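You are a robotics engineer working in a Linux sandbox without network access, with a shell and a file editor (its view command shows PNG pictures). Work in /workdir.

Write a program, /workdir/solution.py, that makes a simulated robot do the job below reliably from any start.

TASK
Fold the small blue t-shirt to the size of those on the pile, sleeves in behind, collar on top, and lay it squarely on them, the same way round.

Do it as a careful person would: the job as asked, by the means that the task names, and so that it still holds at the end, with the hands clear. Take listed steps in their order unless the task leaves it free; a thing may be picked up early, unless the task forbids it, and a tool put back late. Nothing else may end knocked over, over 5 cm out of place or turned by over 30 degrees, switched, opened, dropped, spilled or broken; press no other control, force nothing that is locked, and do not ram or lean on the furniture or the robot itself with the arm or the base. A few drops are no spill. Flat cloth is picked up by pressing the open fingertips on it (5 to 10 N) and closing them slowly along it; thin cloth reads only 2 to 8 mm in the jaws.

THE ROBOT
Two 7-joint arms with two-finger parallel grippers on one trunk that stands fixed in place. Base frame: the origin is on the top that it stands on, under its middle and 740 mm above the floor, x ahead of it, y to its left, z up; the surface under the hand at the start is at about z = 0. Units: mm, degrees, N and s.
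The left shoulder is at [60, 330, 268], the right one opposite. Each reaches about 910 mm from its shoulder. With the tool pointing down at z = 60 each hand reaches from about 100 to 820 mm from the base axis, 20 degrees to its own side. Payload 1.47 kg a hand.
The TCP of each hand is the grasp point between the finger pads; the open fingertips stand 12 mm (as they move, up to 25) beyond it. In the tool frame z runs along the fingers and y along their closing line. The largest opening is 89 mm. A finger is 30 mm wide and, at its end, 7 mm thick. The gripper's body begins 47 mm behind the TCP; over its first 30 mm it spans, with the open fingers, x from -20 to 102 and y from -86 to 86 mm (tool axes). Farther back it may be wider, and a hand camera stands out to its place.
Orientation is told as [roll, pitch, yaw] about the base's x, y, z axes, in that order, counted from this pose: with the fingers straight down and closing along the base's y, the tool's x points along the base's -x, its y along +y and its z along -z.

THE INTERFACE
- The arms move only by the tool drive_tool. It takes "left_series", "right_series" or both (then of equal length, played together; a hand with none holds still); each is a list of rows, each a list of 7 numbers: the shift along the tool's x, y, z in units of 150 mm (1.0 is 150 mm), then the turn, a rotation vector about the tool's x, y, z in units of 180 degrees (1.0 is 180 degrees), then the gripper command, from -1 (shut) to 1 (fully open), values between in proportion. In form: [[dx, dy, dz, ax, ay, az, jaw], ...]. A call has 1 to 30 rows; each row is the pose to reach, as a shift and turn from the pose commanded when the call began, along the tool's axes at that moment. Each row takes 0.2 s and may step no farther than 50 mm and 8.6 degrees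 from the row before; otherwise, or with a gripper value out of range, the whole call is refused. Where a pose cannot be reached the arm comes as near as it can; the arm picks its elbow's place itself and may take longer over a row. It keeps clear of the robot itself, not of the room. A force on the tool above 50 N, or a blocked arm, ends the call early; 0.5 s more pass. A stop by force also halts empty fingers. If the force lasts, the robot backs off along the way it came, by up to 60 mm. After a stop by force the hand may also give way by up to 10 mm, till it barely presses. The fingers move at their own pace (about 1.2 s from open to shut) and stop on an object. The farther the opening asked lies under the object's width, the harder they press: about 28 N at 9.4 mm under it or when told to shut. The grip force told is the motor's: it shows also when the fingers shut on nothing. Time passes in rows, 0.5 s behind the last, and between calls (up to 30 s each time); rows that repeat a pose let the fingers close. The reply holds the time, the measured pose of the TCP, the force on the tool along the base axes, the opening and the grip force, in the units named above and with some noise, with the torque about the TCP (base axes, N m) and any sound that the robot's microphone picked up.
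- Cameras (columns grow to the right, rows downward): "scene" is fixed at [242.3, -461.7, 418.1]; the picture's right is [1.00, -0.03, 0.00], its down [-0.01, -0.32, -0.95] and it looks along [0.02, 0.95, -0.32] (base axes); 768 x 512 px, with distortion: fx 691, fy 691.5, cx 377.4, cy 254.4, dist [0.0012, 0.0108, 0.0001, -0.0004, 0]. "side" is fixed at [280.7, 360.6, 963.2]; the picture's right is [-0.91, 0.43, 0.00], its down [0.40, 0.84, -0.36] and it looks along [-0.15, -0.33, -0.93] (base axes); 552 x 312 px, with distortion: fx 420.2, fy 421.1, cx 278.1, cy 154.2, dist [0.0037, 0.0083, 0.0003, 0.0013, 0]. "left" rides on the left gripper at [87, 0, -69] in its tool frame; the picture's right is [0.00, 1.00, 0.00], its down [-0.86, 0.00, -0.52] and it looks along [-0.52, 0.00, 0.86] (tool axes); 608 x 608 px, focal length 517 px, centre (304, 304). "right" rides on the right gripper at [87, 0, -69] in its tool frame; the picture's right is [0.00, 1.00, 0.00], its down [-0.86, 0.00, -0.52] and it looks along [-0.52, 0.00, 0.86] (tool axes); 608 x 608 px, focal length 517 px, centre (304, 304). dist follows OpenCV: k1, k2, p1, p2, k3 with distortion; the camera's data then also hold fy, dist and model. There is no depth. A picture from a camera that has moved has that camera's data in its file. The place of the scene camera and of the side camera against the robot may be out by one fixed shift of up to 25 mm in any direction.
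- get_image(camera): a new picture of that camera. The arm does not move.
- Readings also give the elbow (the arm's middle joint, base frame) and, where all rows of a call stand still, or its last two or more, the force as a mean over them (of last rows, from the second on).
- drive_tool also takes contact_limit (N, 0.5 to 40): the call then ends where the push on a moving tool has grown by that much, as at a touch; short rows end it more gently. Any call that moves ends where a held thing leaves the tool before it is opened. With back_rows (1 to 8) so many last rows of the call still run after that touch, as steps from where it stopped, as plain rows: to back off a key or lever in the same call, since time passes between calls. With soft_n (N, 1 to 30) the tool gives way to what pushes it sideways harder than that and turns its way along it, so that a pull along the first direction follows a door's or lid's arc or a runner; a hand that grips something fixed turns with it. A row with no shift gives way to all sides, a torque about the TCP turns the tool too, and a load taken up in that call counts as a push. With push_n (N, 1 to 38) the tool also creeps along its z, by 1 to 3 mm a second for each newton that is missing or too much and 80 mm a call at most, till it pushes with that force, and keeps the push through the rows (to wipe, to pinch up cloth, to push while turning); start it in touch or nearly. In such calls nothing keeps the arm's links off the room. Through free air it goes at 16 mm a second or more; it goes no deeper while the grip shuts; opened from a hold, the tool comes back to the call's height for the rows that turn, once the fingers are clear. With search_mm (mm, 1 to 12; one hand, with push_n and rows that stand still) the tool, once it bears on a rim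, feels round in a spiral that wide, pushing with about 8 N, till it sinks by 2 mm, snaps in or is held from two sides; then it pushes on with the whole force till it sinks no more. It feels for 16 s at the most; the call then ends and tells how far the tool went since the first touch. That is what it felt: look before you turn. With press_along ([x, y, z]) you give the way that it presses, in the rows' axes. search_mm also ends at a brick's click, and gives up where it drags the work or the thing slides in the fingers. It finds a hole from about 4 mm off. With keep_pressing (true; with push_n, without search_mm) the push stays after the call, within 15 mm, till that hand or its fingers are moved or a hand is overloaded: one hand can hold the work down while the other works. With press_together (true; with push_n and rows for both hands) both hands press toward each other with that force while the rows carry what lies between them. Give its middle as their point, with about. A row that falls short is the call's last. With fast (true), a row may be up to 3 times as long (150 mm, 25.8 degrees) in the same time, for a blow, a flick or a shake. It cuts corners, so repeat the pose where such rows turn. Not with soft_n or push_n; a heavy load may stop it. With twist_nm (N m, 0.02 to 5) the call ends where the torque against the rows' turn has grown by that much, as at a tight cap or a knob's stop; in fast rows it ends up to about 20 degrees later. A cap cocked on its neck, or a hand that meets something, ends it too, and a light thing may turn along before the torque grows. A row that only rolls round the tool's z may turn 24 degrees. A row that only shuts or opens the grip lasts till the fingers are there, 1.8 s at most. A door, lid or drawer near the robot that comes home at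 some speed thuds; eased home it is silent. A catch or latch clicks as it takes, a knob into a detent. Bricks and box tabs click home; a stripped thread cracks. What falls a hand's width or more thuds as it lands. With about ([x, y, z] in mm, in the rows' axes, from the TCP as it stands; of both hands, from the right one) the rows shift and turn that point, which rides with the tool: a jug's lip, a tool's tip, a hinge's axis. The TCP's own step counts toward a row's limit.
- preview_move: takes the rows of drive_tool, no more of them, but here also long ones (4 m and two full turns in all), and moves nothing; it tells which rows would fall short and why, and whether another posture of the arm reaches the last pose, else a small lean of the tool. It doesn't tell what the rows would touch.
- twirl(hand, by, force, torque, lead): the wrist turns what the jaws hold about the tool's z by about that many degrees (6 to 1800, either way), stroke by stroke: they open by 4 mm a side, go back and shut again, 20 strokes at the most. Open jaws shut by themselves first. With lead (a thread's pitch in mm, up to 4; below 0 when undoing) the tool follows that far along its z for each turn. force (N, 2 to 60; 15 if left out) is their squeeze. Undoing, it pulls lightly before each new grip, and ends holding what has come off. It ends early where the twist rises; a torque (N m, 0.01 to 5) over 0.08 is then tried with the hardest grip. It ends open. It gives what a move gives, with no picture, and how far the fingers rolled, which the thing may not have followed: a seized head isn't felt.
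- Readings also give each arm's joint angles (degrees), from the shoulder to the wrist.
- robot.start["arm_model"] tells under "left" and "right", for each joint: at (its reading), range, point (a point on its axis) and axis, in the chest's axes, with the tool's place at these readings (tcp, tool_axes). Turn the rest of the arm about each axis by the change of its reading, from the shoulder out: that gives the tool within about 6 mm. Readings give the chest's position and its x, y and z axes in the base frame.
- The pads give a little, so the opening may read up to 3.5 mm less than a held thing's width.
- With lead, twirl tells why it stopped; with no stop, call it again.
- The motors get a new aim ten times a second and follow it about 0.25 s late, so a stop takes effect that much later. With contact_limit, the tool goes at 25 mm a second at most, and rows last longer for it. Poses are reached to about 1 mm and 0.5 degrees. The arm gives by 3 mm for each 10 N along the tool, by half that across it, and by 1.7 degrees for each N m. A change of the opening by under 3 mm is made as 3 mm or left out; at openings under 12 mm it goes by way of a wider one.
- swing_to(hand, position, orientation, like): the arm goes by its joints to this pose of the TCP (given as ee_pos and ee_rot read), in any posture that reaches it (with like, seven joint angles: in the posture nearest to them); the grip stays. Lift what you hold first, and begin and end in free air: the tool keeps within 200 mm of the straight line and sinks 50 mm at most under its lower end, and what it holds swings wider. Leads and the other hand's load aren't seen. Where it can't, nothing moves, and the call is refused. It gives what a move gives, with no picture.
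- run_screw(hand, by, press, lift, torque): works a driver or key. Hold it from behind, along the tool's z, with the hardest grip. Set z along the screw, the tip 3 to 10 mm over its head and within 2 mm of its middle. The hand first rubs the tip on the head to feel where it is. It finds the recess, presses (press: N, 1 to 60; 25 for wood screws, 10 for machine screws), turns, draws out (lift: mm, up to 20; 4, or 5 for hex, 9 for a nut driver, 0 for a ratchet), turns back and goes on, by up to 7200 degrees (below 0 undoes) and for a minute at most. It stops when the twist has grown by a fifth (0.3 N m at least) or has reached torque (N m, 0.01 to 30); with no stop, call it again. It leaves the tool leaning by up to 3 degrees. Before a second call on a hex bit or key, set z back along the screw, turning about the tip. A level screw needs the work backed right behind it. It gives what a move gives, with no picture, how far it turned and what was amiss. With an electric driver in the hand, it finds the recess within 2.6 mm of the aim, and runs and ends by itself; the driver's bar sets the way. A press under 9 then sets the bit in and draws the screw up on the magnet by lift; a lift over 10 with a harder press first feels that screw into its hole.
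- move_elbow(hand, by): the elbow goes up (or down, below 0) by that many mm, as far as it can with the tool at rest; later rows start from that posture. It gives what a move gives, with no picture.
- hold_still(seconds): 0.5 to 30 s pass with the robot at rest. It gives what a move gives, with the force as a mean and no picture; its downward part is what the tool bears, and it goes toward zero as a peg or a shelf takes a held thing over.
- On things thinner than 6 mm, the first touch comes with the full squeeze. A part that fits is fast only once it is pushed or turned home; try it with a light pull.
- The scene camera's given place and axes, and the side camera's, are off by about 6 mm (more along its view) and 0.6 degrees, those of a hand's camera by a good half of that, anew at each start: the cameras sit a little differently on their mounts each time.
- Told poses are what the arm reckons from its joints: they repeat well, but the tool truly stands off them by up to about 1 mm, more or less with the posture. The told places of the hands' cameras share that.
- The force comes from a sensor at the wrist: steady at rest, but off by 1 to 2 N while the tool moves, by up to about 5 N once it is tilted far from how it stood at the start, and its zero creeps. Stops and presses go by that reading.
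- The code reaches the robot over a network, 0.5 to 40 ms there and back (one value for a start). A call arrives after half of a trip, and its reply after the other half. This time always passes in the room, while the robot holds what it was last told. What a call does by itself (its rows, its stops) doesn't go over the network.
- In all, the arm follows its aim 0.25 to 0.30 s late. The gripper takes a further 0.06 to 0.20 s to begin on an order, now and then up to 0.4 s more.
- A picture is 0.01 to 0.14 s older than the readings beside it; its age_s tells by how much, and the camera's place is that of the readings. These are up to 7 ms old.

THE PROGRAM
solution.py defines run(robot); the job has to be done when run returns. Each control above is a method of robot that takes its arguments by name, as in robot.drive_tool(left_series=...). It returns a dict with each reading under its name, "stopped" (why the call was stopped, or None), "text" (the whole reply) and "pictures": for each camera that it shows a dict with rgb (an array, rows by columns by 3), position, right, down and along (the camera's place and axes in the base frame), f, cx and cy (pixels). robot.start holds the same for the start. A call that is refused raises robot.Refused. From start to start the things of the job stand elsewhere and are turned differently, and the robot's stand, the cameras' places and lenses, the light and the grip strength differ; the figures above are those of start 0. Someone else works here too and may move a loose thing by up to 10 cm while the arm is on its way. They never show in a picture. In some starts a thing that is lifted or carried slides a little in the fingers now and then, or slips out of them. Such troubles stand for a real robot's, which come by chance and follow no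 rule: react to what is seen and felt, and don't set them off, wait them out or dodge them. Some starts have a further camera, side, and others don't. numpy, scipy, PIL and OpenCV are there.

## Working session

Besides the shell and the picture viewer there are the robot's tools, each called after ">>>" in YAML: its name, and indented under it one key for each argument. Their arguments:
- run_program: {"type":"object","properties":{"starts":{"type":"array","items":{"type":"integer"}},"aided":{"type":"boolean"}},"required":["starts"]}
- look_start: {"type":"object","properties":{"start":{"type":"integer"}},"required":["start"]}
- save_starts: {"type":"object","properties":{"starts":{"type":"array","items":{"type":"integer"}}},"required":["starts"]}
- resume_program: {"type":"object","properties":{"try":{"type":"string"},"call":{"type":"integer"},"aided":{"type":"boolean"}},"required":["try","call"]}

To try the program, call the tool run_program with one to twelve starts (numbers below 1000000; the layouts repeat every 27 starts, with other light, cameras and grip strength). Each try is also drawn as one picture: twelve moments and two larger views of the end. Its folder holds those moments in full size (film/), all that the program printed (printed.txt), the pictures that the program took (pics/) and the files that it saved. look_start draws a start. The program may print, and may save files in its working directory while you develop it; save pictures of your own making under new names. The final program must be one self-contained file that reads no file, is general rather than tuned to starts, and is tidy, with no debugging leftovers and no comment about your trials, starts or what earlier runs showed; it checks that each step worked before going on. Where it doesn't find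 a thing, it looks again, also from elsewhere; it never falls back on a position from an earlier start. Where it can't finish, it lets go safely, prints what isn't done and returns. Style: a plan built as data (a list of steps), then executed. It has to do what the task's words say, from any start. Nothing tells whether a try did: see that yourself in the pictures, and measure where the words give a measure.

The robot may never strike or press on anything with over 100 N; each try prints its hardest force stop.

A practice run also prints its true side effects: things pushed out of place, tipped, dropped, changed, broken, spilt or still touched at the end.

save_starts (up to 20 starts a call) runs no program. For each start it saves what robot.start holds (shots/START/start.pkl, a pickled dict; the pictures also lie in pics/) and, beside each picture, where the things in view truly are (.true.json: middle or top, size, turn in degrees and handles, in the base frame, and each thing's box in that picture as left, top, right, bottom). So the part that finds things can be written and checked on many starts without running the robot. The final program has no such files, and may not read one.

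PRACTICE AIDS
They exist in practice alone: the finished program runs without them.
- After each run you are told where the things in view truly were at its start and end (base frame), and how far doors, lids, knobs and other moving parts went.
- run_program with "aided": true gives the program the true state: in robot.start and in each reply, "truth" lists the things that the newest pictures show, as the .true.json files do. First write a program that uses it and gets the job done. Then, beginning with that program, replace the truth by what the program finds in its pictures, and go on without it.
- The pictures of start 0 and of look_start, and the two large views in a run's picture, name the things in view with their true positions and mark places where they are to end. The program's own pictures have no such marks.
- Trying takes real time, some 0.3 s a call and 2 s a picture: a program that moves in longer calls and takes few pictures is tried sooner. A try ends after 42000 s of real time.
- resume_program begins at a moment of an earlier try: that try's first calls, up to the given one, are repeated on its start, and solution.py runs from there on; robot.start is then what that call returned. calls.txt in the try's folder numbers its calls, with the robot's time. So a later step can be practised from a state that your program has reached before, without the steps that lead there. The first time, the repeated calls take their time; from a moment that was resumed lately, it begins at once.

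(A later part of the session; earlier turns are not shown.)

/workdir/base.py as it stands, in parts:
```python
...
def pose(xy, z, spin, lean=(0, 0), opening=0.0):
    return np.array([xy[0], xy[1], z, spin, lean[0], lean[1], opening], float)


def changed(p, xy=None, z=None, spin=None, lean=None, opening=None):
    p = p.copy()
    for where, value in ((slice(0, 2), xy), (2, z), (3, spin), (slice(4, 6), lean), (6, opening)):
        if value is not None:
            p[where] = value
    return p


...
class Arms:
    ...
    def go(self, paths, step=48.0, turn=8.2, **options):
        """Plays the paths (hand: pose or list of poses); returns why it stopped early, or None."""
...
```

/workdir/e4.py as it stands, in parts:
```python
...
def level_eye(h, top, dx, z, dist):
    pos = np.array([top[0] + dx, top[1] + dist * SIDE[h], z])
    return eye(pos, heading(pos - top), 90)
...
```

```bash
cd /workdir; ls; cat base.py top.py
```

```text
base.py
dev.py
e1.py
e2.py
e3.py
e4.py
fake.py
kin.py
lib0.py
mk.sh
pics
runs
sheet.py
shots
solution.py
start0
summ.py
tmp
top.py
tv.py
vis0.py
import cv2
import numpy as np
from scipy import ndimage
from scipy.optimize import minimize
from scipy.spatial import cKDTree
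from scipy.spatial.transform import Rotation

HANDS = ("left", "right")
SIDE = {"left": 1, "right": -1}
OTHER = {"left": "right", "right": "left"}
TOOL_DOWN = np.diag([-1.0, 1.0, -1.0])
CAMERA_IN_TOOL = np.array([87.0, 0.0, -69.0])
CAMERA_SLANT = 31.1
OPEN = 89.0
BASES = {"left": np.array([60.0, 330.0, 268.0]), "right": np.array([60.0, -330.0, 268.0])}


def unit(v):
    v = np.asarray(v, float)
    return v / max(np.linalg.norm(v), 1e-9)


def heading(v):
    return float(np.degrees(np.arctan2(v[1], v[0])))


def toward(angle):
    return np.array([np.cos(np.radians(angle)), np.sin(np.radians(angle))])


def wrap(angle):
    return (angle + 180.0) % 360.0 - 180.0


def turned(v, angle):
    c, s = toward(angle)
    return np.asarray(v, float) @ np.array([[c, s], [-s, c]])


def tip_length(opening):
    """How far the fingertips stand beyond the TCP."""
    return np.sqrt(55.0 ** 2 - (opening / 2 - 9) ** 2) - 30.0


# A pose is [x, y, z, spin, lean x, lean y, opening]: spin is the heading of the hand's camera
# side, lean the angle from straight down times the way that the fingers point.

def pose(xy, z, spin, lean=(0, 0), opening=0.0):
    return np.array([xy[0], xy[1], z, spin, lean[0], lean[1], opening], float)


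def changed(p, xy=None, z=None, spin=None, lean=None, opening=None):
    p = p.copy()
    for where, value in ((slice(0, 2), xy), (2, z), (3, spin), (slice(4, 6), lean), (6, opening)):
        if value is not None:
            p[where] = value
    return p


def axes_of(p):
    tilt = cv2.Rodrigues(np.radians([p[5], -p[4], 0.0]))[0]
    return tilt @ cv2.Rodrigues(np.radians([0.0, 0.0, p[3] + 180]))[0] @ TOOL_DOWN


def bearing(hand, xy):
    return heading(np.asarray(xy)[:2] - BASES[hand][:2])


def arm_span(hand, p):
    """Distance from the shoulder to the wrist."""
    z = axes_of(p)[:, 2]
    wrist = p[:3] - 247 * z - BASES[hand]
    along = wrist @ z
    return np.hypot(np.linalg.norm(wrist - along * z) - 76, along)


def reachable(hand, p):
    """The pose, leaned outward or inward as little as the arm needs."""
    out = toward(bearing(hand, p))
    near = np.linalg.norm(p[:2] - BASES[hand][:2])
    if near < 235 and p[2] < 200:
        return changed(p, lean=p[4:6] - out * min(30, (235 - near) * 0.3))
    for extra in range(0, 62, 3):
        leaned = changed(p, lean=p[4:6] + extra * out)
        if arm_span(hand, leaned) < 632:
            break
    return leaned


def eye(position, spin, pitch):
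    """Pose that puts the camera at position, looking pitch degrees from straight down, over the fingers."""
    p = pose((0, 0), 0, spin, toward(spin) * (CAMERA_SLANT - pitch), OPEN)
    p[:3] = np.asarray(position, float) - axes_of(p) @ CAMERA_IN_TOOL
    return p


class Setback(Exception):
    """A step did not work out; the job goes on from a new look."""


class Arms:
    """Moves the hands through poses and keeps what was last commanded."""

    def __init__(self, robot):
        self.robot = robot
        self.reply = robot.start
        self.at = {}
        for hand in HANDS:
            opening = self.opening(hand)
            self.at[hand] = pose((0, 0), 0, 0, opening=0.0 if opening < 12 else opening)
            self.adopt(hand)

    def opening(self, hand):
        return self.reply[hand + "_opening"]

    def force(self, hand):
        return np.array(self.reply[hand + "_ft_force"])

    def position(self, hand):
        return np.array(self.reply[hand + "_ee_pos"], float)

    def adopt(self, hand):
        """Takes the measured pose as the commanded one."""
        turn = Rotation.from_euler("xyz", self.reply[hand + "_ee_rot"], degrees=True).as_matrix()
        z = (turn @ TOOL_DOWN)[:, 2]
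        lean = unit(z[:2]) * np.degrees(np.arccos(np.clip(-z[2], -1, 1)))
        upright = cv2.Rodrigues(np.radians([-lean[1], lean[0], 0.0]))[0] @ turn
        place = self.position(hand)
        if self.force(hand)[2] > 3:
            place[2] -= 0.3 * self.force(hand)[2]
        out = bearing(hand, place)
        spin = out + wrap(heading(upright[:, 0]) + 180 - out)
        self.at[hand] = pose(place, place[2], spin, lean, self.at[hand][6])

    def rows(self, paths, step, turn):
        """Cuts the paths, which pass their way points together, into rows."""
        last = {h: self.at[h] for h in paths}
        rows = {h: [] for h in paths}
        for k in range(max(map(len, paths.values()))):
            goal = {h: path[min(k, len(path) - 1)] for h, path in paths.items()}
            count = 1
            for h in paths:
                d = goal[h] - last[h]
                angle = np.hypot(d[3], np.linalg.norm(d[4:6]))
                while True:
                    count = max(count, int(np.ceil(max(np.linalg.norm(d[:3]) / step, angle / turn) - 1e-6)))
                    frames = [axes_of(last[h] + d * i / count) for i in range(count + 1)]
                    cosine = min(np.trace(a.T @ b) for a, b in zip(frames, frames[1:])) / 2 - 0.5
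                    if cosine > np.cos(np.radians(turn + 0.2)):
                        break
                    count += 1
            for h in paths:
                rows[h] += [last[h] + (goal[h] - last[h]) * i / count for i in range(1, count + 1)]
            last = goal
        return rows

    def go(self, paths, step=48.0, turn=8.2, **options):
        """Plays the paths (hand: pose or list of poses); returns why it stopped early, or None."""
        paths = {h: p if isinstance(p, list) else [p] for h, p in paths.items()}
        rows = self.rows(paths, step, turn)
        for first in range(0, len(next(iter(rows.values()))), 30):
            series = {}
            for hand, poses in rows.items():
                origin, frame = self.at[hand][:3], axes_of(self.at[hand])
                series[hand + "_series"] = [
                    [*map(float, (p[:3] - origin) @ frame / 150),
                     *map(float, Rotation.from_matrix(frame.T @ axes_of(p)).as_rotvec() / np.pi),
                     float(np.clip(2 * p[6] / OPEN - 1, -1, 1))] for p in poses[first:first + 30]]
            self.reply = self.robot.drive_tool(**series, **options)
            stopped = self.reply["stopped"]
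            for hand, poses in rows.items():
                self.at[hand] = poses[first:first + 30][-1].copy()
                short = f"{hand} hand out of reach" in self.reply["text"]
                if stopped or short or "push_n" in options or np.linalg.norm(self.at[hand][:3] - self.position(hand)) > 8:
                    self.adopt(hand)
            if stopped:
                return stopped
        return None

    def picture(self, camera):
        return self.robot.get_image(camera=camera)["pictures"][camera]


def project(picture, points):
    d = np.asarray(points, float) - picture["position"]
    depth = np.maximum(d @ picture["along"], 1e-3)
    return np.stack([picture["cx"] + picture["f"] * (d @ picture["right"]) / depth,
                     picture["cy"] + picture["f"] * (d @ picture["down"]) / depth], -1)


def on_plane(picture, pixels, z):
    pixels = np.asarray(pixels, float)
    rays = (picture["along"] + (pixels[..., :1] - picture["cx"]) / picture["f"] * picture["right"]
            + (pixels[..., 1:] - picture["cy"]) / picture["f"] * picture["down"])
    return (picture["position"] + rays * (z - picture["position"][2]) / rays[..., 2:])[..., :2]


def finger_shade():
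    mask = np.zeros((608, 608), np.uint8)
    left = np.array([[0, 445], [30, 383], [92, 383], [128, 495], [92, 608], [0, 608]])
    cv2.fillPoly(mask, [left, np.array([[608, 445], [572, 383], [490, 383], [457, 490], [495, 608], [608, 608]])], 1)
    return mask.astype(bool)


FINGERS = finger_shade()


def disc(radius):
    return cv2.getStructuringElement(cv2.MORPH_ELLIPSE, (2 * radius + 1, 2 * radius + 1))


def blueness(rgb, blur):
    smooth = cv2.GaussianBlur(rgb.astype(np.float32), (0, 0), blur)
    return (smooth[..., 2] - smooth[..., 0]) / (smooth[..., 2] + smooth[..., 0] + 12), smooth.max(2)


def hanging_mask(picture):
    """The cloth that hangs into a level picture, which stands upside down."""
    blue, bright = blueness(picture["rgb"], 1.5)
    mask = (bright > 8) & (((blue > -0.08) & (bright < 75)) | ((blue > 0.05) & (bright < 170))) & ~FINGERS
    mask = cv2.morphologyEx(mask.astype(np.uint8), cv2.MORPH_OPEN, disc(2))
    labels, _ = ndimage.label(cv2.morphologyEx(mask, cv2.MORPH_CLOSE, disc(4)))
    entering = np.setdiff1d(labels[-3, 120:490], [0])
    if not len(entering):
        return np.zeros(mask.shape, bool)
    return labels == max(entering, key=lambda i: (labels == i).sum())


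def lowest_point(pictures, top):
    """The lowest point of the space that all pictures show filled with cloth."""
    across = np.arange(-140, 141, 4.0)
    points = np.stack(np.meshgrid(top[0] + across, top[1] + across, np.arange(120, top[2] - 130, 4.0)), -1).reshape(-1, 3)
    if len(pictures) == 1:
        points = points[np.abs((points - top)[:, :2] @ unit(pictures[0]["along"][:2])) < 4]
    for picture in pictures:
        uv = np.round(project(picture, points)).astype(int)
        inside = ((uv >= 0) & (uv < 608)).all(1)
        points = points[inside][hanging_mask(picture)[uv[inside, 1], uv[inside, 0]]]
    if not len(points):
        return None
    low = points[points[:, 2] < points[:, 2].min() + 5]
    middle = low[np.argmin(np.linalg.norm(low[:, :2] - low[:, :2].mean(0), axis=1) + 3 * low[:, 2])]
    low = low[np.linalg.norm(low - middle, axis=1) < 25]
    return np.r_[low[:, :2].mean(0), points[:, 2].min()]


CELL = 2.0
GRID_ORIGIN = np.array([-100.0, -900.0])
GRID_SHAPE = (500, 900)


def cells(xy):
    """Map pixels (column, row) of places on the table."""
    return ((np.asarray(xy, float) - GRID_ORIGIN) / CELL)[..., ::-1]


def places(pixels):
    return np.asarray(pixels, float)[..., ::-1] * CELL + GRID_ORIGIN


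def sample(grid, xy):
    return ndimage.map_coordinates(grid, np.moveaxis(cells(xy)[..., ::-1], -1, 0), order=1, mode="nearest")


def filled(polygon):
    mask = np.zeros(GRID_SHAPE, np.uint8)
    cv2.fillPoly(mask, [np.round(cells(polygon) * 8).astype(np.int32)], 1, shift=3)
    return mask.astype(bool)


def flatten(picture, z):
    """The picture as a map of the plane at height z, and where it shows that plane."""
    rows, columns = np.indices(GRID_SHAPE)
    points = np.dstack([places(np.dstack([columns, rows])), np.full(GRID_SHAPE, z)])
    uv = np.clip(project(picture, points), -50, 700).astype(np.float32)
    clear = cv2.erode((~FINGERS).astype(np.uint8), disc(1), borderValue=0)
    return (cv2.remap(picture["rgb"], uv, None, cv2.INTER_LINEAR, borderMode=cv2.BORDER_REPLICATE),
            cv2.remap(clear, uv, None, cv2.INTER_NEAREST).astype(bool))


def cloth_mask(rgb, seen):
    blue, bright = blueness(rgb, 0.6)
    mask = cv2.morphologyEx(((blue > 0.0) & (bright > 8) & seen).astype(np.uint8), cv2.MORPH_OPEN, disc(1))
    labels, count = ndimage.label(mask)
    true_blue = ndimage.sum(blue > 0.16, labels, np.arange(count + 1)) > 150
    true_blue[0] = False
    return ndimage.binary_fill_holes(true_blue[labels])


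def outline(mask, spacing=3.0):
    """Evenly spaced points round the largest patch, counter-clockwise."""
    contour = max(cv2.findContours(mask.astype(np.uint8), cv2.RETR_EXTERNAL, cv2.CHAIN_APPROX_NONE)[0], key=cv2.contourArea)
    return resample(ndimage.gaussian_filter1d(places(contour[:, 0]), 1.0, axis=0, mode="wrap"), spacing)


def resample(polygon, spacing):
    if cv2.contourArea(polygon.astype(np.float32), oriented=True) < 0:
        polygon = polygon[::-1]
    ring = np.vstack([polygon, polygon[:1]])
    run = np.r_[0, np.cumsum(np.linalg.norm(np.diff(ring, axis=0), axis=1))]
    at = np.linspace(0, run[-1], int(run[-1] / spacing), endpoint=False)
    return np.stack([np.interp(at, run, ring[:, 0]), np.interp(at, run, ring[:, 1])], 1)


def tips(ring, arm=11):
    """The outline's outward corners, sharpest first: (place, inward direction, angle)."""
    a, b = np.roll(ring, arm, 0) - ring, np.roll(ring, -arm, 0) - ring
    angle = np.degrees(np.arctan2(b[:, 0] * a[:, 1] - b[:, 1] * a[:, 0], (a * b).sum(1))) % 360
    sharp = (angle == ndimage.minimum_filter1d(angle, 2 * arm - 3, mode="wrap")) & (angle < 135)
    return sorted(((ring[i], unit(unit(a[i]) + unit(b[i])), angle[i]) for i in np.flatnonzero(sharp)), key=lambda t: t[2])
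```

```bash
cd /workdir; cat e4.py dev.py mk.sh; cat fake.py; cat tmp/t4.py; cat tv.py sheet.py
```

```text
def spin_for(hand, xy, axis, prefer):
    out = bearing(hand, xy)
    opts = [s for s in axis + 180 * np.arange(-3, 4) if abs(s - out) < 160]
    return min(opts, key=lambda s: abs(s - prefer))
def pinch(A, goals, mode, width=50, force=6):
    A.go({h: [changed(p, z=110, opening=width), changed(p, z=tip_length(width) + 14, opening=width)] for h, p in goals.items()}, turn=24, fast=True)
    if mode == 0:
        A.go({h: [A.at[h]] * 4 + [changed(A.at[h], opening=w) for w in np.linspace(width, 0, 6)[1:]] for h in goals}, push_n=force)
    elif mode == 1:
        A.go({h: [A.at[h]] * 4 for h in goals}, push_n=force)
        A.go({h: [changed(A.at[h], z=A.at[h][2] + 0.3 * i, opening=w) for i, w in enumerate([40, 30, 20, 10, 0, 0, 0], 1)] for h in goals})
    else:
        A.go({h: changed(A.at[h], z=tip_length(width) + 2) for h in goals}, step=6)
        A.go({h: [changed(A.at[h], z=A.at[h][2] + 0.3 * i, opening=0) for i in range(1, 7)] for h in goals})
def level_eye(h, top, dx, z, dist):
    pos = np.array([top[0] + dx, top[1] + dist * SIDE[h], z])
    return eye(pos, heading(pos - top), 90)
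def grab_low(A, h):
    top = A.at[OTHER[h]][:3]; m = SIDE[h]
    a = A.picture(h); tip = lowest_point([a], top); print('TIP1', tip)
    A.go({h: level_eye(h, top, -90, tip[2] + 5, 260)}); b = A.picture(h)
    tip = lowest_point([a, b], top); print('TIP2', tip)
    g = pose(tip, tip[2] + 2, 90 * m, (0, -82 * m), 55)
    z = axes_of(g)[:, 2]; pre = g.copy(); pre[:3] -= 70 * z; g[:3] += 2 * z
    A.go({h: [pre, g] + [changed(g, z=g[2] + 0.3 * i, opening=0) for i in range(1, 7)]}); A.picture(h)
def look(A, xy):
    A.go({'left': eye([xy[0], xy[1], 680], 0, 0), 'right': pose((330, -400), 330, -30, opening=OPEN)}, turn=20, step=90, fast=True)
    return A.picture('left')
def stretch_lay(A, Y, wall, L, x1=260):
    x0 = min(wall - 130, 620)
    A.go({h: reachable(h, pose((x0, Y + SIDE[h] * L / 2), 480, 90 * SIDE[h], (0, -10 * SIDE[h]))) for h in HANDS})
    for i in range(8):
        F = (A.force('right') - A.force('left'))[1] / 2 - A.f0
        print('TENSION', F, np.linalg.norm(A.at['left'][:3] - A.at['right'][:3]))
        if F > 1.0: break
        d = 22 if F < 0.3 else 12 if F < 0.6 else 6
        A.go({h: changed(A.at[h], xy=A.at[h][:2] + [0, SIDE[h] * d]) for h in HANDS})
    A.picture('scene')
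    ys = {h: A.at[h][1] - 3 * SIDE[h] for h in HANDS}
    A.go({h: [reachable(h, pose((x, ys[h]), z, 90 * SIDE[h])) for x, z in ((x0, 400), ((x0 + x1) / 2, 160), (x1, 36))] for h in HANDS})
    A.go({h: [changed(A.at[h], z=37, opening=40), changed(A.at[h], z=38, opening=40), changed(A.at[h], z=40, opening=40), changed(A.at[h], xy=A.at[h][:2] + [0, 30 * SIDE[h]], z=130, opening=OPEN)] for h in HANDS})
    look(A, (360, Y + 20))
def run(robot):
    A = Arms(robot); T = robot.start['truth']
    c = np.array(T[0]['centre']); X = 400
    pile = np.array([t for t in T if t['name'].startswith('folded')][0]['centre'])
    bk = [t for t in T if t['name'].startswith('clothes')]
    bk = np.array(bk[0]['centre']) if bk else np.array([404, 500, 0])
    wall = bk[0] + 300; Y = (pile[1] + 125 + bk[1] - 100) / 2
    idx = [325, 313, 321, 300, 327, 343, 309, 345, 357, 296, 383, 298].index(int(c[0]))
    strategy, mode = 'AAAAAABBBCCC'[idx], idx % 3
    print('STRATEGY', strategy, mode)
    A.go({h: changed(A.at[h], xy=(380, 250 * SIDE[h]), z=330, spin=A.at[h][3] * 0.5) for h in HANDS}, turn=20, fast=True)
    A.go({'left': eye([c[0] - 30, c[1], 480], 0, 0), 'right': pose((330, -400), 330, -30, opening=OPEN)}, turn=20, step=90, fast=True)
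    A.f0 = (A.force('right') - A.force('left'))[1] / 2
    rgb, seen = flatten(A.picture('left'), 8)
    m = cloth_mask(rgb, seen); lab, _ = ndimage.label(m); u = np.round(cells(c[:2])).astype(int)
    ts = tips(outline(lab == lab[u[1], u[0]])); print(ts)
    a, b = max(((p, q) for p in ts for q in ts if p[0][1] > q[0][1]), key=lambda pq: np.linalg.norm(pq[0][0] - pq[1][0]))
    G = {}
    for h, t in (('left', a), ('right', b)):
        xy = t[0] + 20 * t[1]
        G[h] = reachable(h, pose(xy, 30, spin_for(h, xy, heading(t[1]), 70 * SIDE[h])))
    if strategy == 'A':
        pinch(A, G, mode)
        mid = (G['left'][:2] + G['right'][:2]) / 2; L = np.linalg.norm(G['left'][:2] - G['right'][:2])
        up = {h: [changed(A.at[h], z=150), pose((X, Y + SIDE[h] * L / 2), 470, 90 * SIDE[h], (0, -10 * SIDE[h]))] for h in HANDS}
        A.go(up)
        A.picture('scene')
        if idx >= 3:
            A.go({h: [changed(A.at[h], z=z) for z in (380, 380, 470, 470, 380, 380, 470, 470)] for h in HANDS}, step=100, fast=True)
        stretch_lay(A, Y, wall, L)
    else:
        h = 'right' if strategy == 'B' else 'left'; o = OTHER[h]; m = SIDE[h]
        top = np.array([X, 90 * m, 740.])
        A.go({o: level_eye(o, top, 60, 340, 380)}, turn=20, step=90, fast=True)
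        pinch(A, {h: G[h]}, mode)
        A.go({h: [changed(A.at[h], z=150), pose(top, top[2], 90 * m, (0, -58 * m))]})
        grab_low(A, o)
        L = np.linalg.norm(A.at['left'][:3] - A.at['right'][:3]); print('LEN', L)
        stretch_lay(A, Y, wall, L + 10)


import pickle, time, sys, traceback, builtins
np.set_printoptions(precision=1, suppress=True, linewidth=220)
_LOG = open('log.txt', 'w')
def print(*a, **k):
    _LOG.write(' '.join(map(str, a)) + '\n'); _LOG.flush()
class Spy:
    def __init__(s, robot):
        s.r = robot; s.start = robot.start; s.Refused = robot.Refused; s.t0 = time.time(); s.n = 0; s.last = robot.start; s.truth = robot.start.get('truth')
    def caller(s):
        f = sys._getframe(2)
        while f.f_code.co_name in ('go', 'picture', 'move', 'call', '<listcomp>', '<dictcomp>', 'carry'): f = f.f_back
        return f.f_code.co_name
    def shirt(s):
        for t in s.truth or []:
            if t['name'].startswith('small'): return t
    def __getattr__(s, name):
        def call(**k):
            tag = s.caller(); rep = getattr(s.r, name)(**k)
            if name == 'preview_move': return rep
            s.n += 1; s.truth = rep.get('truth') or s.truth
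            if name == 'get_image':
                P = rep['pictures'][k['camera']]
                P2 = dict(P, truth=rep.get('truth'), state={a: b for a, b in s.last.items() if a[:4] in ('left', 'righ')})
                pickle.dump(P2, open(f'v_{s.n:03d}_{tag}_{k["camera"]}.pkl', 'wb'))
                print(f'#{s.n} pic {tag} {k["camera"]}'); return rep
            L = s.last = rep; r = lambda v: '[' + ' '.join(f'{x:.0f}' for x in v) + ']'
            rows = len(k.get('left_series') or k.get('right_series') or [])
            print(f"#{s.n} [{time.time()-s.t0:.0f}s t={L['time_s']:.1f}] {tag} n={rows}", *[f"{h[0]}:{r(L[h+'_ee_pos'][:2])[:-1]} {L[h+'_ee_pos'][2]}] {r(L[h+'_ee_rot'])} F{L[h+'_ft_force']} o{L[h+'_opening']} g{L[h+'_gripper_force']}" for h in HANDS if h + '_series' in k or name != 'drive_tool'])
            if L['stopped']: print('    STOP', L['stopped'][:150])
            for line in L['text'].split('\n'):
                if 'out of reach' in line or 'sound' in line or 'heard' in line: print('    NOTE', line[:220])
            t = s.shirt()
            if t and rep.get('truth'): print('      T', *[r(p) for p in t['own_corners'] + [t['neck']]], t['lies_open'], t['top_z'], 'q', r(L['left_joint angles']), r(L['right_joint angles']))
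            return rep
        return call
_run = run
def run(robot):
    try:
        _run(Spy(robot))
    except BaseException:
        print('CRASH', traceback.format_exc()); builtins.print(traceback.format_exc()[-300:])
#!/bin/bash
cat "$@" dev.py > solution.py
"""Kinematic stand-in for the robot: checks rows and reach offline; pictures come from a callback."""
import pickle, json, glob, numpy as np, cv2
from scipy.spatial.transform import Rotation as Rot
R0=np.diag([-1.,1,-1])
class Fake:
    class Refused(Exception): pass
    def __init__(s, start, pics=None):
        s.start=pickle.load(open(f'/workdir/shots/{start}/start.pkl','rb'))
        s.start['truth']=json.load(open(f'/workdir/shots/{start}/pics/000_scene.true.json'))['things']
        s.st={k:v for k,v in s.start.items() if k not in('pictures','arm_model')}; s.st['text']=''; s.pics=pics
        s.p={h:np.array(s.st[h+'_ee_pos']) for h in('left','right')}; s.R={h:Rot.from_euler('xyz',s.st[h+'_ee_rot'],degrees=True).as_matrix()@R0 for h in s.p}
        s.trace=[]
    def drive_tool(s,left_series=None,right_series=None,**k):
        f=3 if k.get('fast') else 1
        if left_series and right_series: assert len(left_series)==len(right_series)
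        n=len(left_series or right_series); assert 1<=n<=30
        tr=[{h:(s.p[h],s.R[h]) for h in s.p} for _ in range(n)]
        for h,rows in(('left',left_series),('right',right_series)):
            if not rows: continue
            a=np.array(rows); prev=np.zeros(7)
            for i,r in enumerate(a):
                assert np.linalg.norm(r[:3]-prev[:3])*150<=50*f, 'step'
                assert np.degrees((Rot.from_rotvec(prev[3:6]*np.pi).inv()*Rot.from_rotvec(r[3:6]*np.pi)).magnitude())<=8.6*f,'turn'
                assert -1<=r[6]<=1; prev=r
                tr[i][h]=(s.p[h]+s.R[h]@r[:3]*150,s.R[h]@Rot.from_rotvec(r[3:6]*np.pi).as_matrix())
            s.p[h],s.R[h]=tr[-1][h]
            if k.get('push_n') and s.p[h][2]<60: s.p[h]=np.r_[s.p[h][:2],26.]
            s.st[h+'_ee_pos']=s.p[h].round(1).tolist(); s.st[h+'_ee_rot']=Rot.from_matrix(s.R[h]@R0).as_euler('xyz',degrees=True).tolist()
            s.st[h+'_opening']=max(3.,(a[-1,6]+1)*44.5)
        s.trace+=tr; s.st['time_s']+=0.5+0.2*n
        return dict(s.st)
    def hold_still(s,seconds): return dict(s.st)
    def camera(s,h):
        R=s.R[h]; return dict(position=s.p[h]+R@[87,0,-69],right=R[:,1],down=R@[-.8564,0,-.5164],along=R@[-.5164,0,.8564],f=516.9,cx=304.,cy=304.)
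    def get_image(s,camera):
        if camera in s.p: P=s.camera(camera); P['rgb']=s.pics(s,P,camera)
        else: P=s.start['pictures'][camera]
        return dict(s.st,pictures={camera:P})
import os,sys; sys.path.insert(0,'/workdir'); os.chdir('/workdir/tmp')
from fake import *
exec(open('/workdir/solution.py').read())
src=pickle.load(open('/workdir/runs/004_start24/v_004_left.pkl','rb'))
def pics(s,P,h):
    if P['along'][2]>-0.5:
        im=np.full((608,608,3),(180,160,130),np.uint8); top=s.p[OTHER[h]]
        pts=project(P,[top+[x,y,z] for x,y,z in((0,0,-420),(50,0,-300),(-50,0,-300),(0,50,-300),(0,-50,-300),(0,0,0))])
        cv2.fillConvexPoly(im,cv2.convexHull(np.clip(pts,-3000,3000).astype(np.int32)),(30,40,70)); return im
    v,u=np.indices((608,608)); xy=on_plane(P,np.dstack([u,v]),0)-np.array(s.start['truth'][0]['centre'][:2])+[325,50]
    return cv2.remap(src['rgb'],project(src,np.dstack([xy,xy[...,0]*0])).astype(np.float32),None,1,borderValue=(180,160,100))
for st in (24,21,14,8): 
    run(Fake(st,pics))
import sys,glob,pickle,numpy as np,cv2
from sheet import *
def project(P, X):
    d = np.asarray(X, float) - P['position']; z = d @ P['along']
    return np.stack([P['cx'] + P['f'] * (d @ P['right']) / z, P['cy'] + P.get('fy', P['f']) * (d @ P['down']) / z], -1)
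def ann(f,gamma=0.7,flip=False):
    P=pickle.load(open(f,'rb')); im=(255*(P['rgb']/255.)**gamma).astype(np.uint8)
    fl=P['down'][2]>0.5
    if fl: im=np.ascontiguousarray(im[::-1,::-1])
    for t in P.get('truth') or []:
        if t['name'].startswith('small'):
            for p,l in zip(t['own_corners']+[t['neck']],['h','H','s','S','N']):
                u=project(P,p).astype(int)
                if fl: u=np.array(im.shape[1::-1])-1-u
                cv2.circle(im,tuple(map(int,u)),3,(255,255,0),-1); cv2.putText(im,l,(int(u[0])+4,int(u[1])),0,0.6,(255,80,80),2)
    return im
if __name__=='__main__':
    fs=[f for a in sys.argv[3:] for f in sorted(glob.glob(a))]
    sheet([ann(f) for f in fs],'/workdir/tmp/s.png',int(sys.argv[1]),int(sys.argv[2]),[f.split('/')[-2].split('start')[-1]+' '+f.split('/')[-1][2:-4] for f in fs])
import sys,glob,pickle,cv2,numpy as np,os
def load(f):
    if f.endswith('.pkl'): return pickle.load(open(f,'rb'))['rgb']
    return cv2.imread(f)[...,::-1]
def sheet(files,out,cols,W=384,labels=None):
    ims=[]
    for i,f in enumerate(files):
        im=load(f) if isinstance(f,str) else f
        if im is None: ims.append(np.zeros((W,W,3),np.uint8)); continue
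        s=W/max(im.shape[:2]); im=cv2.resize(np.ascontiguousarray(im),None,fx=s,fy=s,interpolation=cv2.INTER_AREA)
        c=np.zeros((W,W,3),np.uint8); c[:im.shape[0],:im.shape[1]]=im[:W,:W]
        lab=labels[i] if labels else (f.split('/')[-2].split('start')[-1]+' '+os.path.basename(f)[2:-4] if isinstance(f,str) else '')
        cv2.putText(c,lab,(3,14),0,0.5,(255,0,0),1); ims.append(c)
    while len(ims)%cols: ims.append(ims[0]*0)
    cv2.imwrite(out,np.vstack([np.hstack(ims[i:i+cols]) for i in range(0,len(ims),cols)])[...,::-1])
if __name__=='__main__':
    fs=[f for a in sys.argv[3:] for f in sorted(glob.glob(a))]
    sheet(fs,'/workdir/tmp/s.png',int(sys.argv[1]),int(sys.argv[2]))
```

```bash
cd /workdir; python - <<'E'
s=open('e4.py').read()
s=s.replace("A.go({o: level_eye(o, top, 60, 340, 380)}, turn=20, step=90, fast=True)","A.go({o: level_eye(o, top, 60, 340, 500)}, turn=20, step=90, fast=True)")
s=s.replace("A.go({h: [changed(A.at[h], z=150), pose(top, top[2], 90 * m, (0, -58 * m))]})","A.go({h: [changed(A.at[h], z=150), pose(top, top[2], 90 * m, (0, -58 * m))], o: [A.at[o], level_eye(o, top, 60, 340, 380)]})")
open('e4.py','w').write(s)
E
./mk.sh base.py top.py e4.py; python tmp/t4.py; tail -3 tmp/log.txt
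```

```text
#25 [0s t=32.2] look n=7 l:[321 142 576.0] [0 31 180] F[0.0, 0.0, 0.0] o89.0 g0.0 r:[330 -400 330.0] [0 0 150] F[0.0, 0.0, 0.0] o89.0 g0.0
      T [313 60 1] [284 120 1] [266 158 5] [355 -11 1] [306 183 1] 0.23 73.0 q [67 -28 -38 122 -17 81 -145] [62 -25 -24 123 -10 80 -138]
#26 pic look left
```

>>> run_program:
  starts: [24,12,18,21,22,3,14,26,19,8,17,6]
  aided: true

```text
start 24: the program ran to its end; ended at 26 s after 15 calls; force stops 0; side effects: none; picture: runs/007_start24/film.png
truly, at the start (base frame, mm): small blue t-shirt middle [325.0, 50.0, 26.0], its own corners (two of the hem, then the upper outer ends) [[342.0, 40.0, 1.0], [318.0, 103.0, 1.0], [303.0, 142.0, 5.0], [378.0, -34.0, 1.0]], the middle of its top edge [344.0, 163.0, 1.0], 24% lying open; folded blue t-shirt middle [363.0, -308.0, 52.0], turned -77.0 degrees; folded blue t-shirt middle [368.0, -299.0, 31.0], turned -76.0 degrees; folded blue t-shirt middle [364.0, -305.0, 10.0], turned -79.0 degrees; clothes basket middle [454.0, 510.0, 25.0], turned -90.0 degrees; washing powder box middle [699.0, 520.0, 65.0], turned -85.0 degrees
truly, at the end (base frame, mm): small blue t-shirt middle [330.0, 138.0, 8.0], its own corners (two of the hem, then the upper outer ends) [[484.0, -55.0, 2.0], [566.0, 235.0, 5.0], [353.0, 297.0, 22.0], [255.0, -16.0, 18.0]], the middle of its top edge [258.0, 208.0, 19.0], 69% lying open; folded blue t-shirt middle [363.0, -308.0, 52.0], turned -77.0 degrees; folded blue t-shirt middle [368.0, -299.0, 31.0], turned -76.0 degrees; folded blue t-shirt middle [364.0, -305.0, 10.0], turned -79.0 degrees

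start 12: the program ran to its end; ended at 44 s after 14 calls; force stops 0; side effects: none; picture: runs/007_start12/film.png
truly, at the start (base frame, mm): small blue t-shirt middle [313.0, -3.0, 26.0], its own corners (two of the hem, then the upper outer ends) [[331.0, -7.0, 1.0], [289.0, 45.0, 1.0], [262.0, 77.0, 5.0], [389.0, -65.0, 1.0]], the middle of its top edge [295.0, 111.0, 1.0], 24% lying open; folded blue t-shirt middle [290.0, -360.0, 52.0], turned -77.0 degrees; folded blue t-shirt middle [296.0, -350.0, 31.0], turned -76.0 degrees; folded blue t-shirt middle [292.0, -356.0, 10.0], turned -79.0 degrees; clothes basket middle [404.0, 460.0, 25.0], turned -90.0 degrees
truly, at the end (base frame, mm): small blue t-shirt middle [355.0, 106.0, 14.0], its own corners (two of the hem, then the upper outer ends) [[485.0, -47.0, 2.0], [559.0, 127.0, 5.0], [393.0, 218.0, 17.0], [267.0, -11.0, 6.0]], the middle of its top edge [302.0, 212.0, 16.0], 44% lying open; folded blue t-shirt middle [290.0, -360.0, 52.0], turned -77.0 degrees; folded blue t-shirt middle [296.0, -350.0, 31.0], turned -76.0 degrees; folded blue t-shirt middle [292.0, -356.0, 10.0], turned -79.0 degrees

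start 18: the program ran to its end; ended at 24 s after 14 calls; force stops 0; side effects: none; picture: runs/007_start18/film.png
truly, at the start (base frame, mm): small blue t-shirt middle [321.0, 2.0, 26.0], its own corners (two of the hem, then the upper outer ends) [[340.0, 3.0, 1.0], [286.0, 42.0, 1.0], [251.0, 66.0, 5.0], [411.0, -38.0, 1.0]], the middle of its top edge [274.0, 107.0, 1.0], 24% lying open; folded blue t-shirt middle [290.0, -366.0, 52.0], turned -65.0 degrees; folded blue t-shirt middle [292.0, -364.0, 31.0], turned -64.0 degrees; folded blue t-shirt middle [290.0, -371.0, 10.0], turned -66.0 degrees; clothes basket middle [454.0, 510.0, 25.0], turned -90.0 degrees
truly, at the end (base frame, mm): small blue t-shirt middle [347.0, 121.0, 13.0], its own corners (two of the hem, then the upper outer ends) [[490.0, -26.0, 2.0], [549.0, 124.0, 5.0], [386.0, 179.0, 2.0], [266.0, -6.0, 5.0]], the middle of its top edge [304.0, 222.0, 24.0], 43% lying open; folded blue t-shirt middle [290.0, -366.0, 52.0], turned -65.0 degrees; folded blue t-shirt middle [292.0, -364.0, 31.0], turned -64.0 degrees; folded blue t-shirt middle [290.0, -371.0, 10.0], turned -66.0 degrees

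start 21: the program ran to its end; ended at 28 s after 14 calls; force stops 0; side effects: none; picture: runs/007_start21/film.png
truly, at the start (base frame, mm): small blue t-shirt middle [300.0, -40.0, 26.0], its own corners (two of the hem, then the upper outer ends) [[318.0, -45.0, 1.0], [278.0, 9.0, 1.0], [253.0, 42.0, 5.0], [373.0, -106.0, 1.0]], the middle of its top edge [288.0, 74.0, 1.0], 24% lying open; folded blue t-shirt middle [349.0, -353.0, 52.0], turned -67.0 degrees; folded blue t-shirt middle [352.0, -350.0, 31.0], turned -66.0 degrees; folded blue t-shirt middle [350.0, -356.0, 10.0], turned -68.0 degrees; clothes basket middle [454.0, 410.0, 25.0], turned -90.0 degrees
truly, at the end (base frame, mm): small blue t-shirt middle [362.0, 82.0, 15.0], its own corners (two of the hem, then the upper outer ends) [[494.0, -73.0, 2.0], [560.0, 88.0, 12.0], [399.0, 194.0, 7.0], [268.0, -36.0, 4.0]], the middle of its top edge [294.0, 174.0, 2.0], 41% lying open; folded blue t-shirt middle [349.0, -353.0, 52.0], turned -67.0 degrees; folded blue t-shirt middle [352.0, -350.0, 31.0], turned -66.0 degrees; folded blue t-shirt middle [350.0, -356.0, 10.0], turned -68.0 degrees

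start 22: the program ran to its end; ended at 39 s after 17 calls; force stops 0; side effects: none; picture: runs/007_start22/film.png
truly, at the start (base frame, mm): small blue t-shirt middle [327.0, 69.0, 26.0], its own corners (two of the hem, then the upper outer ends) [[344.0, 62.0, 1.0], [309.0, 120.0, 1.0], [287.0, 155.0, 5.0], [394.0, -3.0, 1.0]], the middle of its top edge [324.0, 184.0, 1.0], 24% lying open; folded blue t-shirt middle [367.0, -391.0, 52.0], turned -75.0 degrees; folded blue t-shirt middle [372.0, -383.0, 31.0], turned -73.0 degrees; clothes basket middle [454.0, 510.0, 25.0], turned -90.0 degrees; folded blue t-shirt middle [368.0, -388.0, 10.0], turned -76.0 degrees
truly, at the end (base frame, mm): small blue t-shirt middle [351.0, 85.0, 10.0], its own corners (two of the hem, then the upper outer ends) [[474.0, -115.0, 10.0], [588.0, 171.0, 4.0], [397.0, 221.0, 26.0], [261.0, -52.0, 14.0]], the middle of its top edge [279.0, 179.0, 22.0], 63% lying open; folded blue t-shirt middle [367.0, -391.0, 52.0], turned -75.0 degrees; folded blue t-shirt middle [372.0, -383.0, 31.0], turned -73.0 degrees; folded blue t-shirt middle [368.0, -388.0, 10.0], turned -76.0 degrees

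start 3: the program ran to its end; ended at 31 s after 17 calls; force stops 0; side effects: none; picture: runs/007_start3/film.png
truly, at the start (base frame, mm): small blue t-shirt middle [343.0, 5.0, 26.0], its own corners (two of the hem, then the upper outer ends) [[358.0, -7.0, 1.0], [342.0, 58.0, 1.0], [331.0, 99.0, 5.0], [386.0, -84.0, 1.0]], the middle of its top edge [375.0, 115.0, 1.0], 24% lying open; folded blue t-shirt middle [378.0, -311.0, 52.0], turned -103.0 degrees; folded blue t-shirt middle [384.0, -314.0, 31.0], turned -102.0 degrees; folded blue t-shirt middle [377.0, -317.0, 10.0], turned -105.0 degrees; clothes basket middle [454.0, 510.0, 25.0], turned -90.0 degrees
truly, at the end (base frame, mm): small blue t-shirt middle [332.0, 128.0, 10.0], its own corners (two of the hem, then the upper outer ends) [[471.0, -71.0, 2.0], [558.0, 215.0, 4.0], [364.0, 284.0, 18.0], [263.0, -25.0, 3.0]], the middle of its top edge [255.0, 208.0, 12.0], 64% lying open; folded blue t-shirt middle [378.0, -311.0, 52.0], turned -103.0 degrees; folded blue t-shirt middle [384.0, -314.0, 31.0], turned -102.0 degrees; folded blue t-shirt middle [377.0, -317.0, 10.0], turned -105.0 degrees

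start 14: the program ran to its end; ended at 47 s after 23 calls; force stops 0; side effects: none; picture: runs/007_start14/film.png
truly, at the start (base frame, mm): small blue t-shirt middle [309.0, 172.0, 26.0], its own corners (two of the hem, then the upper outer ends) [[325.0, 160.0, 1.0], [306.0, 225.0, 1.0], [293.0, 265.0, 5.0], [355.0, 84.0, 1.0]], the middle of its top edge [337.0, 283.0, 1.0], 23% lying open; folded blue t-shirt middle [290.0, -307.0, 52.0], turned -65.0 degrees; folded blue t-shirt middle [292.0, -305.0, 31.0], turned -64.0 degrees; folded blue t-shirt middle [290.0, -312.0, 10.0], turned -66.0 degrees; clothes basket middle [454.0, 610.0, 25.0], turned -90.0 degrees
truly, at the end (base frame, mm): small blue t-shirt middle [350.0, 126.0, 8.0], its own corners (two of the hem, then the upper outer ends) [[432.0, 151.0, 2.0], [253.0, 382.0, 8.0], [555.0, 235.0, 6.0], [269.0, -57.0, 10.0]], the middle of its top edge [453.0, -2.0, 3.0], 61% lying open; folded blue t-shirt middle [290.0, -307.0, 52.0], turned -65.0 degrees; folded blue t-shirt middle [292.0, -305.0, 31.0], turned -64.0 degrees; folded blue t-shirt middle [290.0, -312.0, 10.0], turned -66.0 degrees

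start 26: the program ran to its end; ended at 49 s after 27 calls; force stops 2, the hardest at 55 N; side effects: none; picture: runs/007_start26/film.png
truly, at the start (base frame, mm): small blue t-shirt middle [345.0, 76.0, 26.0], its own corners (two of the hem, then the upper outer ends) [[359.0, 63.0, 1.0], [348.0, 130.0, 1.0], [341.0, 171.0, 5.0], [379.0, -16.0, 1.0]], the middle of its top edge [387.0, 183.0, 1.0], 24% lying open; folded blue t-shirt middle [312.0, -250.0, 52.0], turned -82.0 degrees; clothes basket middle [454.0, 610.0, 25.0], turned -90.0 degrees; folded blue t-shirt middle [318.0, -239.0, 31.0], turned -81.0 degrees; folded blue t-shirt middle [314.0, -247.0, 10.0], turned -84.0 degrees; washing powder box middle [699.0, 620.0, 65.0], turned -85.0 degrees
truly, at the end (base frame, mm): small blue t-shirt middle [493.0, -134.0, 23.0], its own corners (two of the hem, then the upper outer ends) [[518.0, -247.0, 2.0], [546.0, -114.0, 1.0], [650.0, -84.0, 1.0], [324.0, -132.0, 32.0]], the middle of its top edge [496.0, -207.0, 24.0], 27% lying open; folded blue t-shirt middle [308.0, -250.0, 52.0], turned -81.0 degrees; folded blue t-shirt middle [315.0, -240.0, 31.0], turned -79.0 degrees; folded blue t-shirt middle [312.0, -247.0, 10.0], turned -82.0 degrees

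start 19: the program ran to its end; ended at 36 s after 21 calls; force stops 0; side effects: none; picture: runs/007_start19/film.png
truly, at the start (base frame, mm): small blue t-shirt middle [357.0, 3.0, 26.0], its own corners (two of the hem, then the upper outer ends) [[374.0, -6.0, 1.0], [347.0, 55.0, 1.0], [329.0, 94.0, 5.0], [415.0, -77.0, 1.0]], the middle of its top edge [370.0, 117.0, 1.0], 24% lying open; folded blue t-shirt middle [278.0, -275.0, 52.0], turned -89.0 degrees; folded blue t-shirt middle [286.0, -269.0, 31.0], turned -88.0 degrees; folded blue t-shirt middle [279.0, -277.0, 10.0], turned -90.0 degrees; clothes basket middle [404.0, 460.0, 25.0], turned -90.0 degrees
truly, at the end (base frame, mm): small blue t-shirt middle [331.0, 68.0, 8.0], its own corners (two of the hem, then the upper outer ends) [[412.0, 109.0, 2.0], [225.0, 318.0, 8.0], [517.0, 204.0, 4.0], [266.0, -124.0, 7.0]], the middle of its top edge [451.0, -48.0, 4.0], 60% lying open; folded blue t-shirt middle [278.0, -275.0, 52.0], turned -89.0 degrees; folded blue t-shirt middle [286.0, -269.0, 31.0], turned -88.0 degrees; folded blue t-shirt middle [279.0, -277.0, 10.0], turned -90.0 degrees

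start 8: the program ran to its end; ended at 40 s after 22 calls; force stops 0; side effects: none; picture: runs/007_start8/film.png
truly, at the start (base frame, mm): small blue t-shirt middle [296.0, 68.0, 26.0], its own corners (two of the hem, then the upper outer ends) [[313.0, 60.0, 1.0], [284.0, 120.0, 1.0], [266.0, 158.0, 5.0], [355.0, -11.0, 1.0]], the middle of its top edge [306.0, 183.0, 1.0], 23% lying open; folded blue t-shirt middle [448.0, -291.0, 52.0], turned -113.0 degrees; folded blue t-shirt middle [454.0, -287.0, 31.0], turned -112.0 degrees; folded blue t-shirt middle [446.0, -289.0, 10.0], turned -115.0 degrees; clothes basket middle [454.0, 510.0, 25.0], turned -90.0 degrees
truly, at the end (base frame, mm): small blue t-shirt middle [317.0, 166.0, 7.0], its own corners (two of the hem, then the upper outer ends) [[260.0, -115.0, 20.0], [480.0, 53.0, 2.0], [399.0, 300.0, 23.0], [426.0, 151.0, 23.0]], the middle of its top edge [266.0, 345.0, 15.0], 55% lying open; folded blue t-shirt middle [448.0, -291.0, 52.0], turned -113.0 degrees; folded blue t-shirt middle [454.0, -287.0, 31.0], turned -112.0 degrees; folded blue t-shirt middle [446.0, -289.0, 10.0], turned -115.0 degrees

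start 17: the program ran to its end; ended at 55 s after 23 calls; force stops 0; side effects: none; picture: runs/007_start17/film.png
truly, at the start (base frame, mm): small blue t-shirt middle [383.0, -79.0, 26.0], its own corners (two of the hem, then the upper outer ends) [[398.0, -91.0, 1.0], [381.0, -26.0, 1.0], [369.0, 14.0, 5.0], [427.0, -168.0, 1.0]], the middle of its top edge [413.0, 31.0, 1.0], 24% lying open; folded blue t-shirt middle [412.0, -370.0, 52.0], turned -85.0 degrees; folded blue t-shirt middle [419.0, -361.0, 31.0], turned -84.0 degrees; folded blue t-shirt middle [414.0, -369.0, 10.0], turned -87.0 degrees; clothes basket middle [454.0, 410.0, 25.0], turned -90.0 degrees
truly, at the end (base frame, mm): small blue t-shirt middle [311.0, 75.0, 7.0], its own corners (two of the hem, then the upper outer ends) [[260.0, -198.0, 11.0], [463.0, -44.0, 2.0], [394.0, 239.0, 25.0], [430.0, 51.0, 10.0]], the middle of its top edge [274.0, 251.0, 8.0], 53% lying open; folded blue t-shirt middle [412.0, -370.0, 52.0], turned -85.0 degrees; folded blue t-shirt middle [419.0, -361.0, 31.0], turned -84.0 degrees; folded blue t-shirt middle [414.0, -369.0, 10.0], turned -87.0 degrees

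start 6: the program ran to its end; ended at 35 s after 19 calls; force stops 0; side effects: none; picture: runs/007_start6/film.png
truly, at the start (base frame, mm): small blue t-shirt middle [298.0, 57.0, 26.0], its own corners (two of the hem, then the upper outer ends) [[316.0, 53.0, 1.0], [273.0, 105.0, 1.0], [246.0, 137.0, 5.0], [375.0, -4.0, 1.0]], the middle of its top edge [278.0, 171.0, 1.0], 24% lying open; clothes basket middle [404.0, 610.0, 25.0], turned -90.0 degrees; washing powder box middle [649.0, 620.0, 65.0], turned -85.0 degrees; folded blue t-shirt middle [335.0, -256.0, 52.0], turned -78.0 degrees; folded blue t-shirt middle [341.0, -245.0, 31.0], turned -76.0 degrees; folded blue t-shirt middle [337.0, -252.0, 10.0], turned -79.0 degrees
truly, at the end (base frame, mm): small blue t-shirt middle [274.0, 315.0, 13.0], its own corners (two of the hem, then the upper outer ends) [[239.0, 111.0, 15.0], [404.0, 147.0, 13.0], [380.0, 338.0, 17.0], [314.0, 329.0, 2.0]], the middle of its top edge [248.0, 426.0, 13.0], 44% lying open; folded blue t-shirt middle [335.0, -256.0, 52.0], turned -78.0 degrees; folded blue t-shirt middle [341.0, -245.0, 31.0], turned -76.0 degrees; folded blue t-shirt middle [337.0, -252.0, 10.0], turned -79.0 degrees; softener bottle middle [637.0, -550.0, 105.0], turned -100.0 degrees
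```

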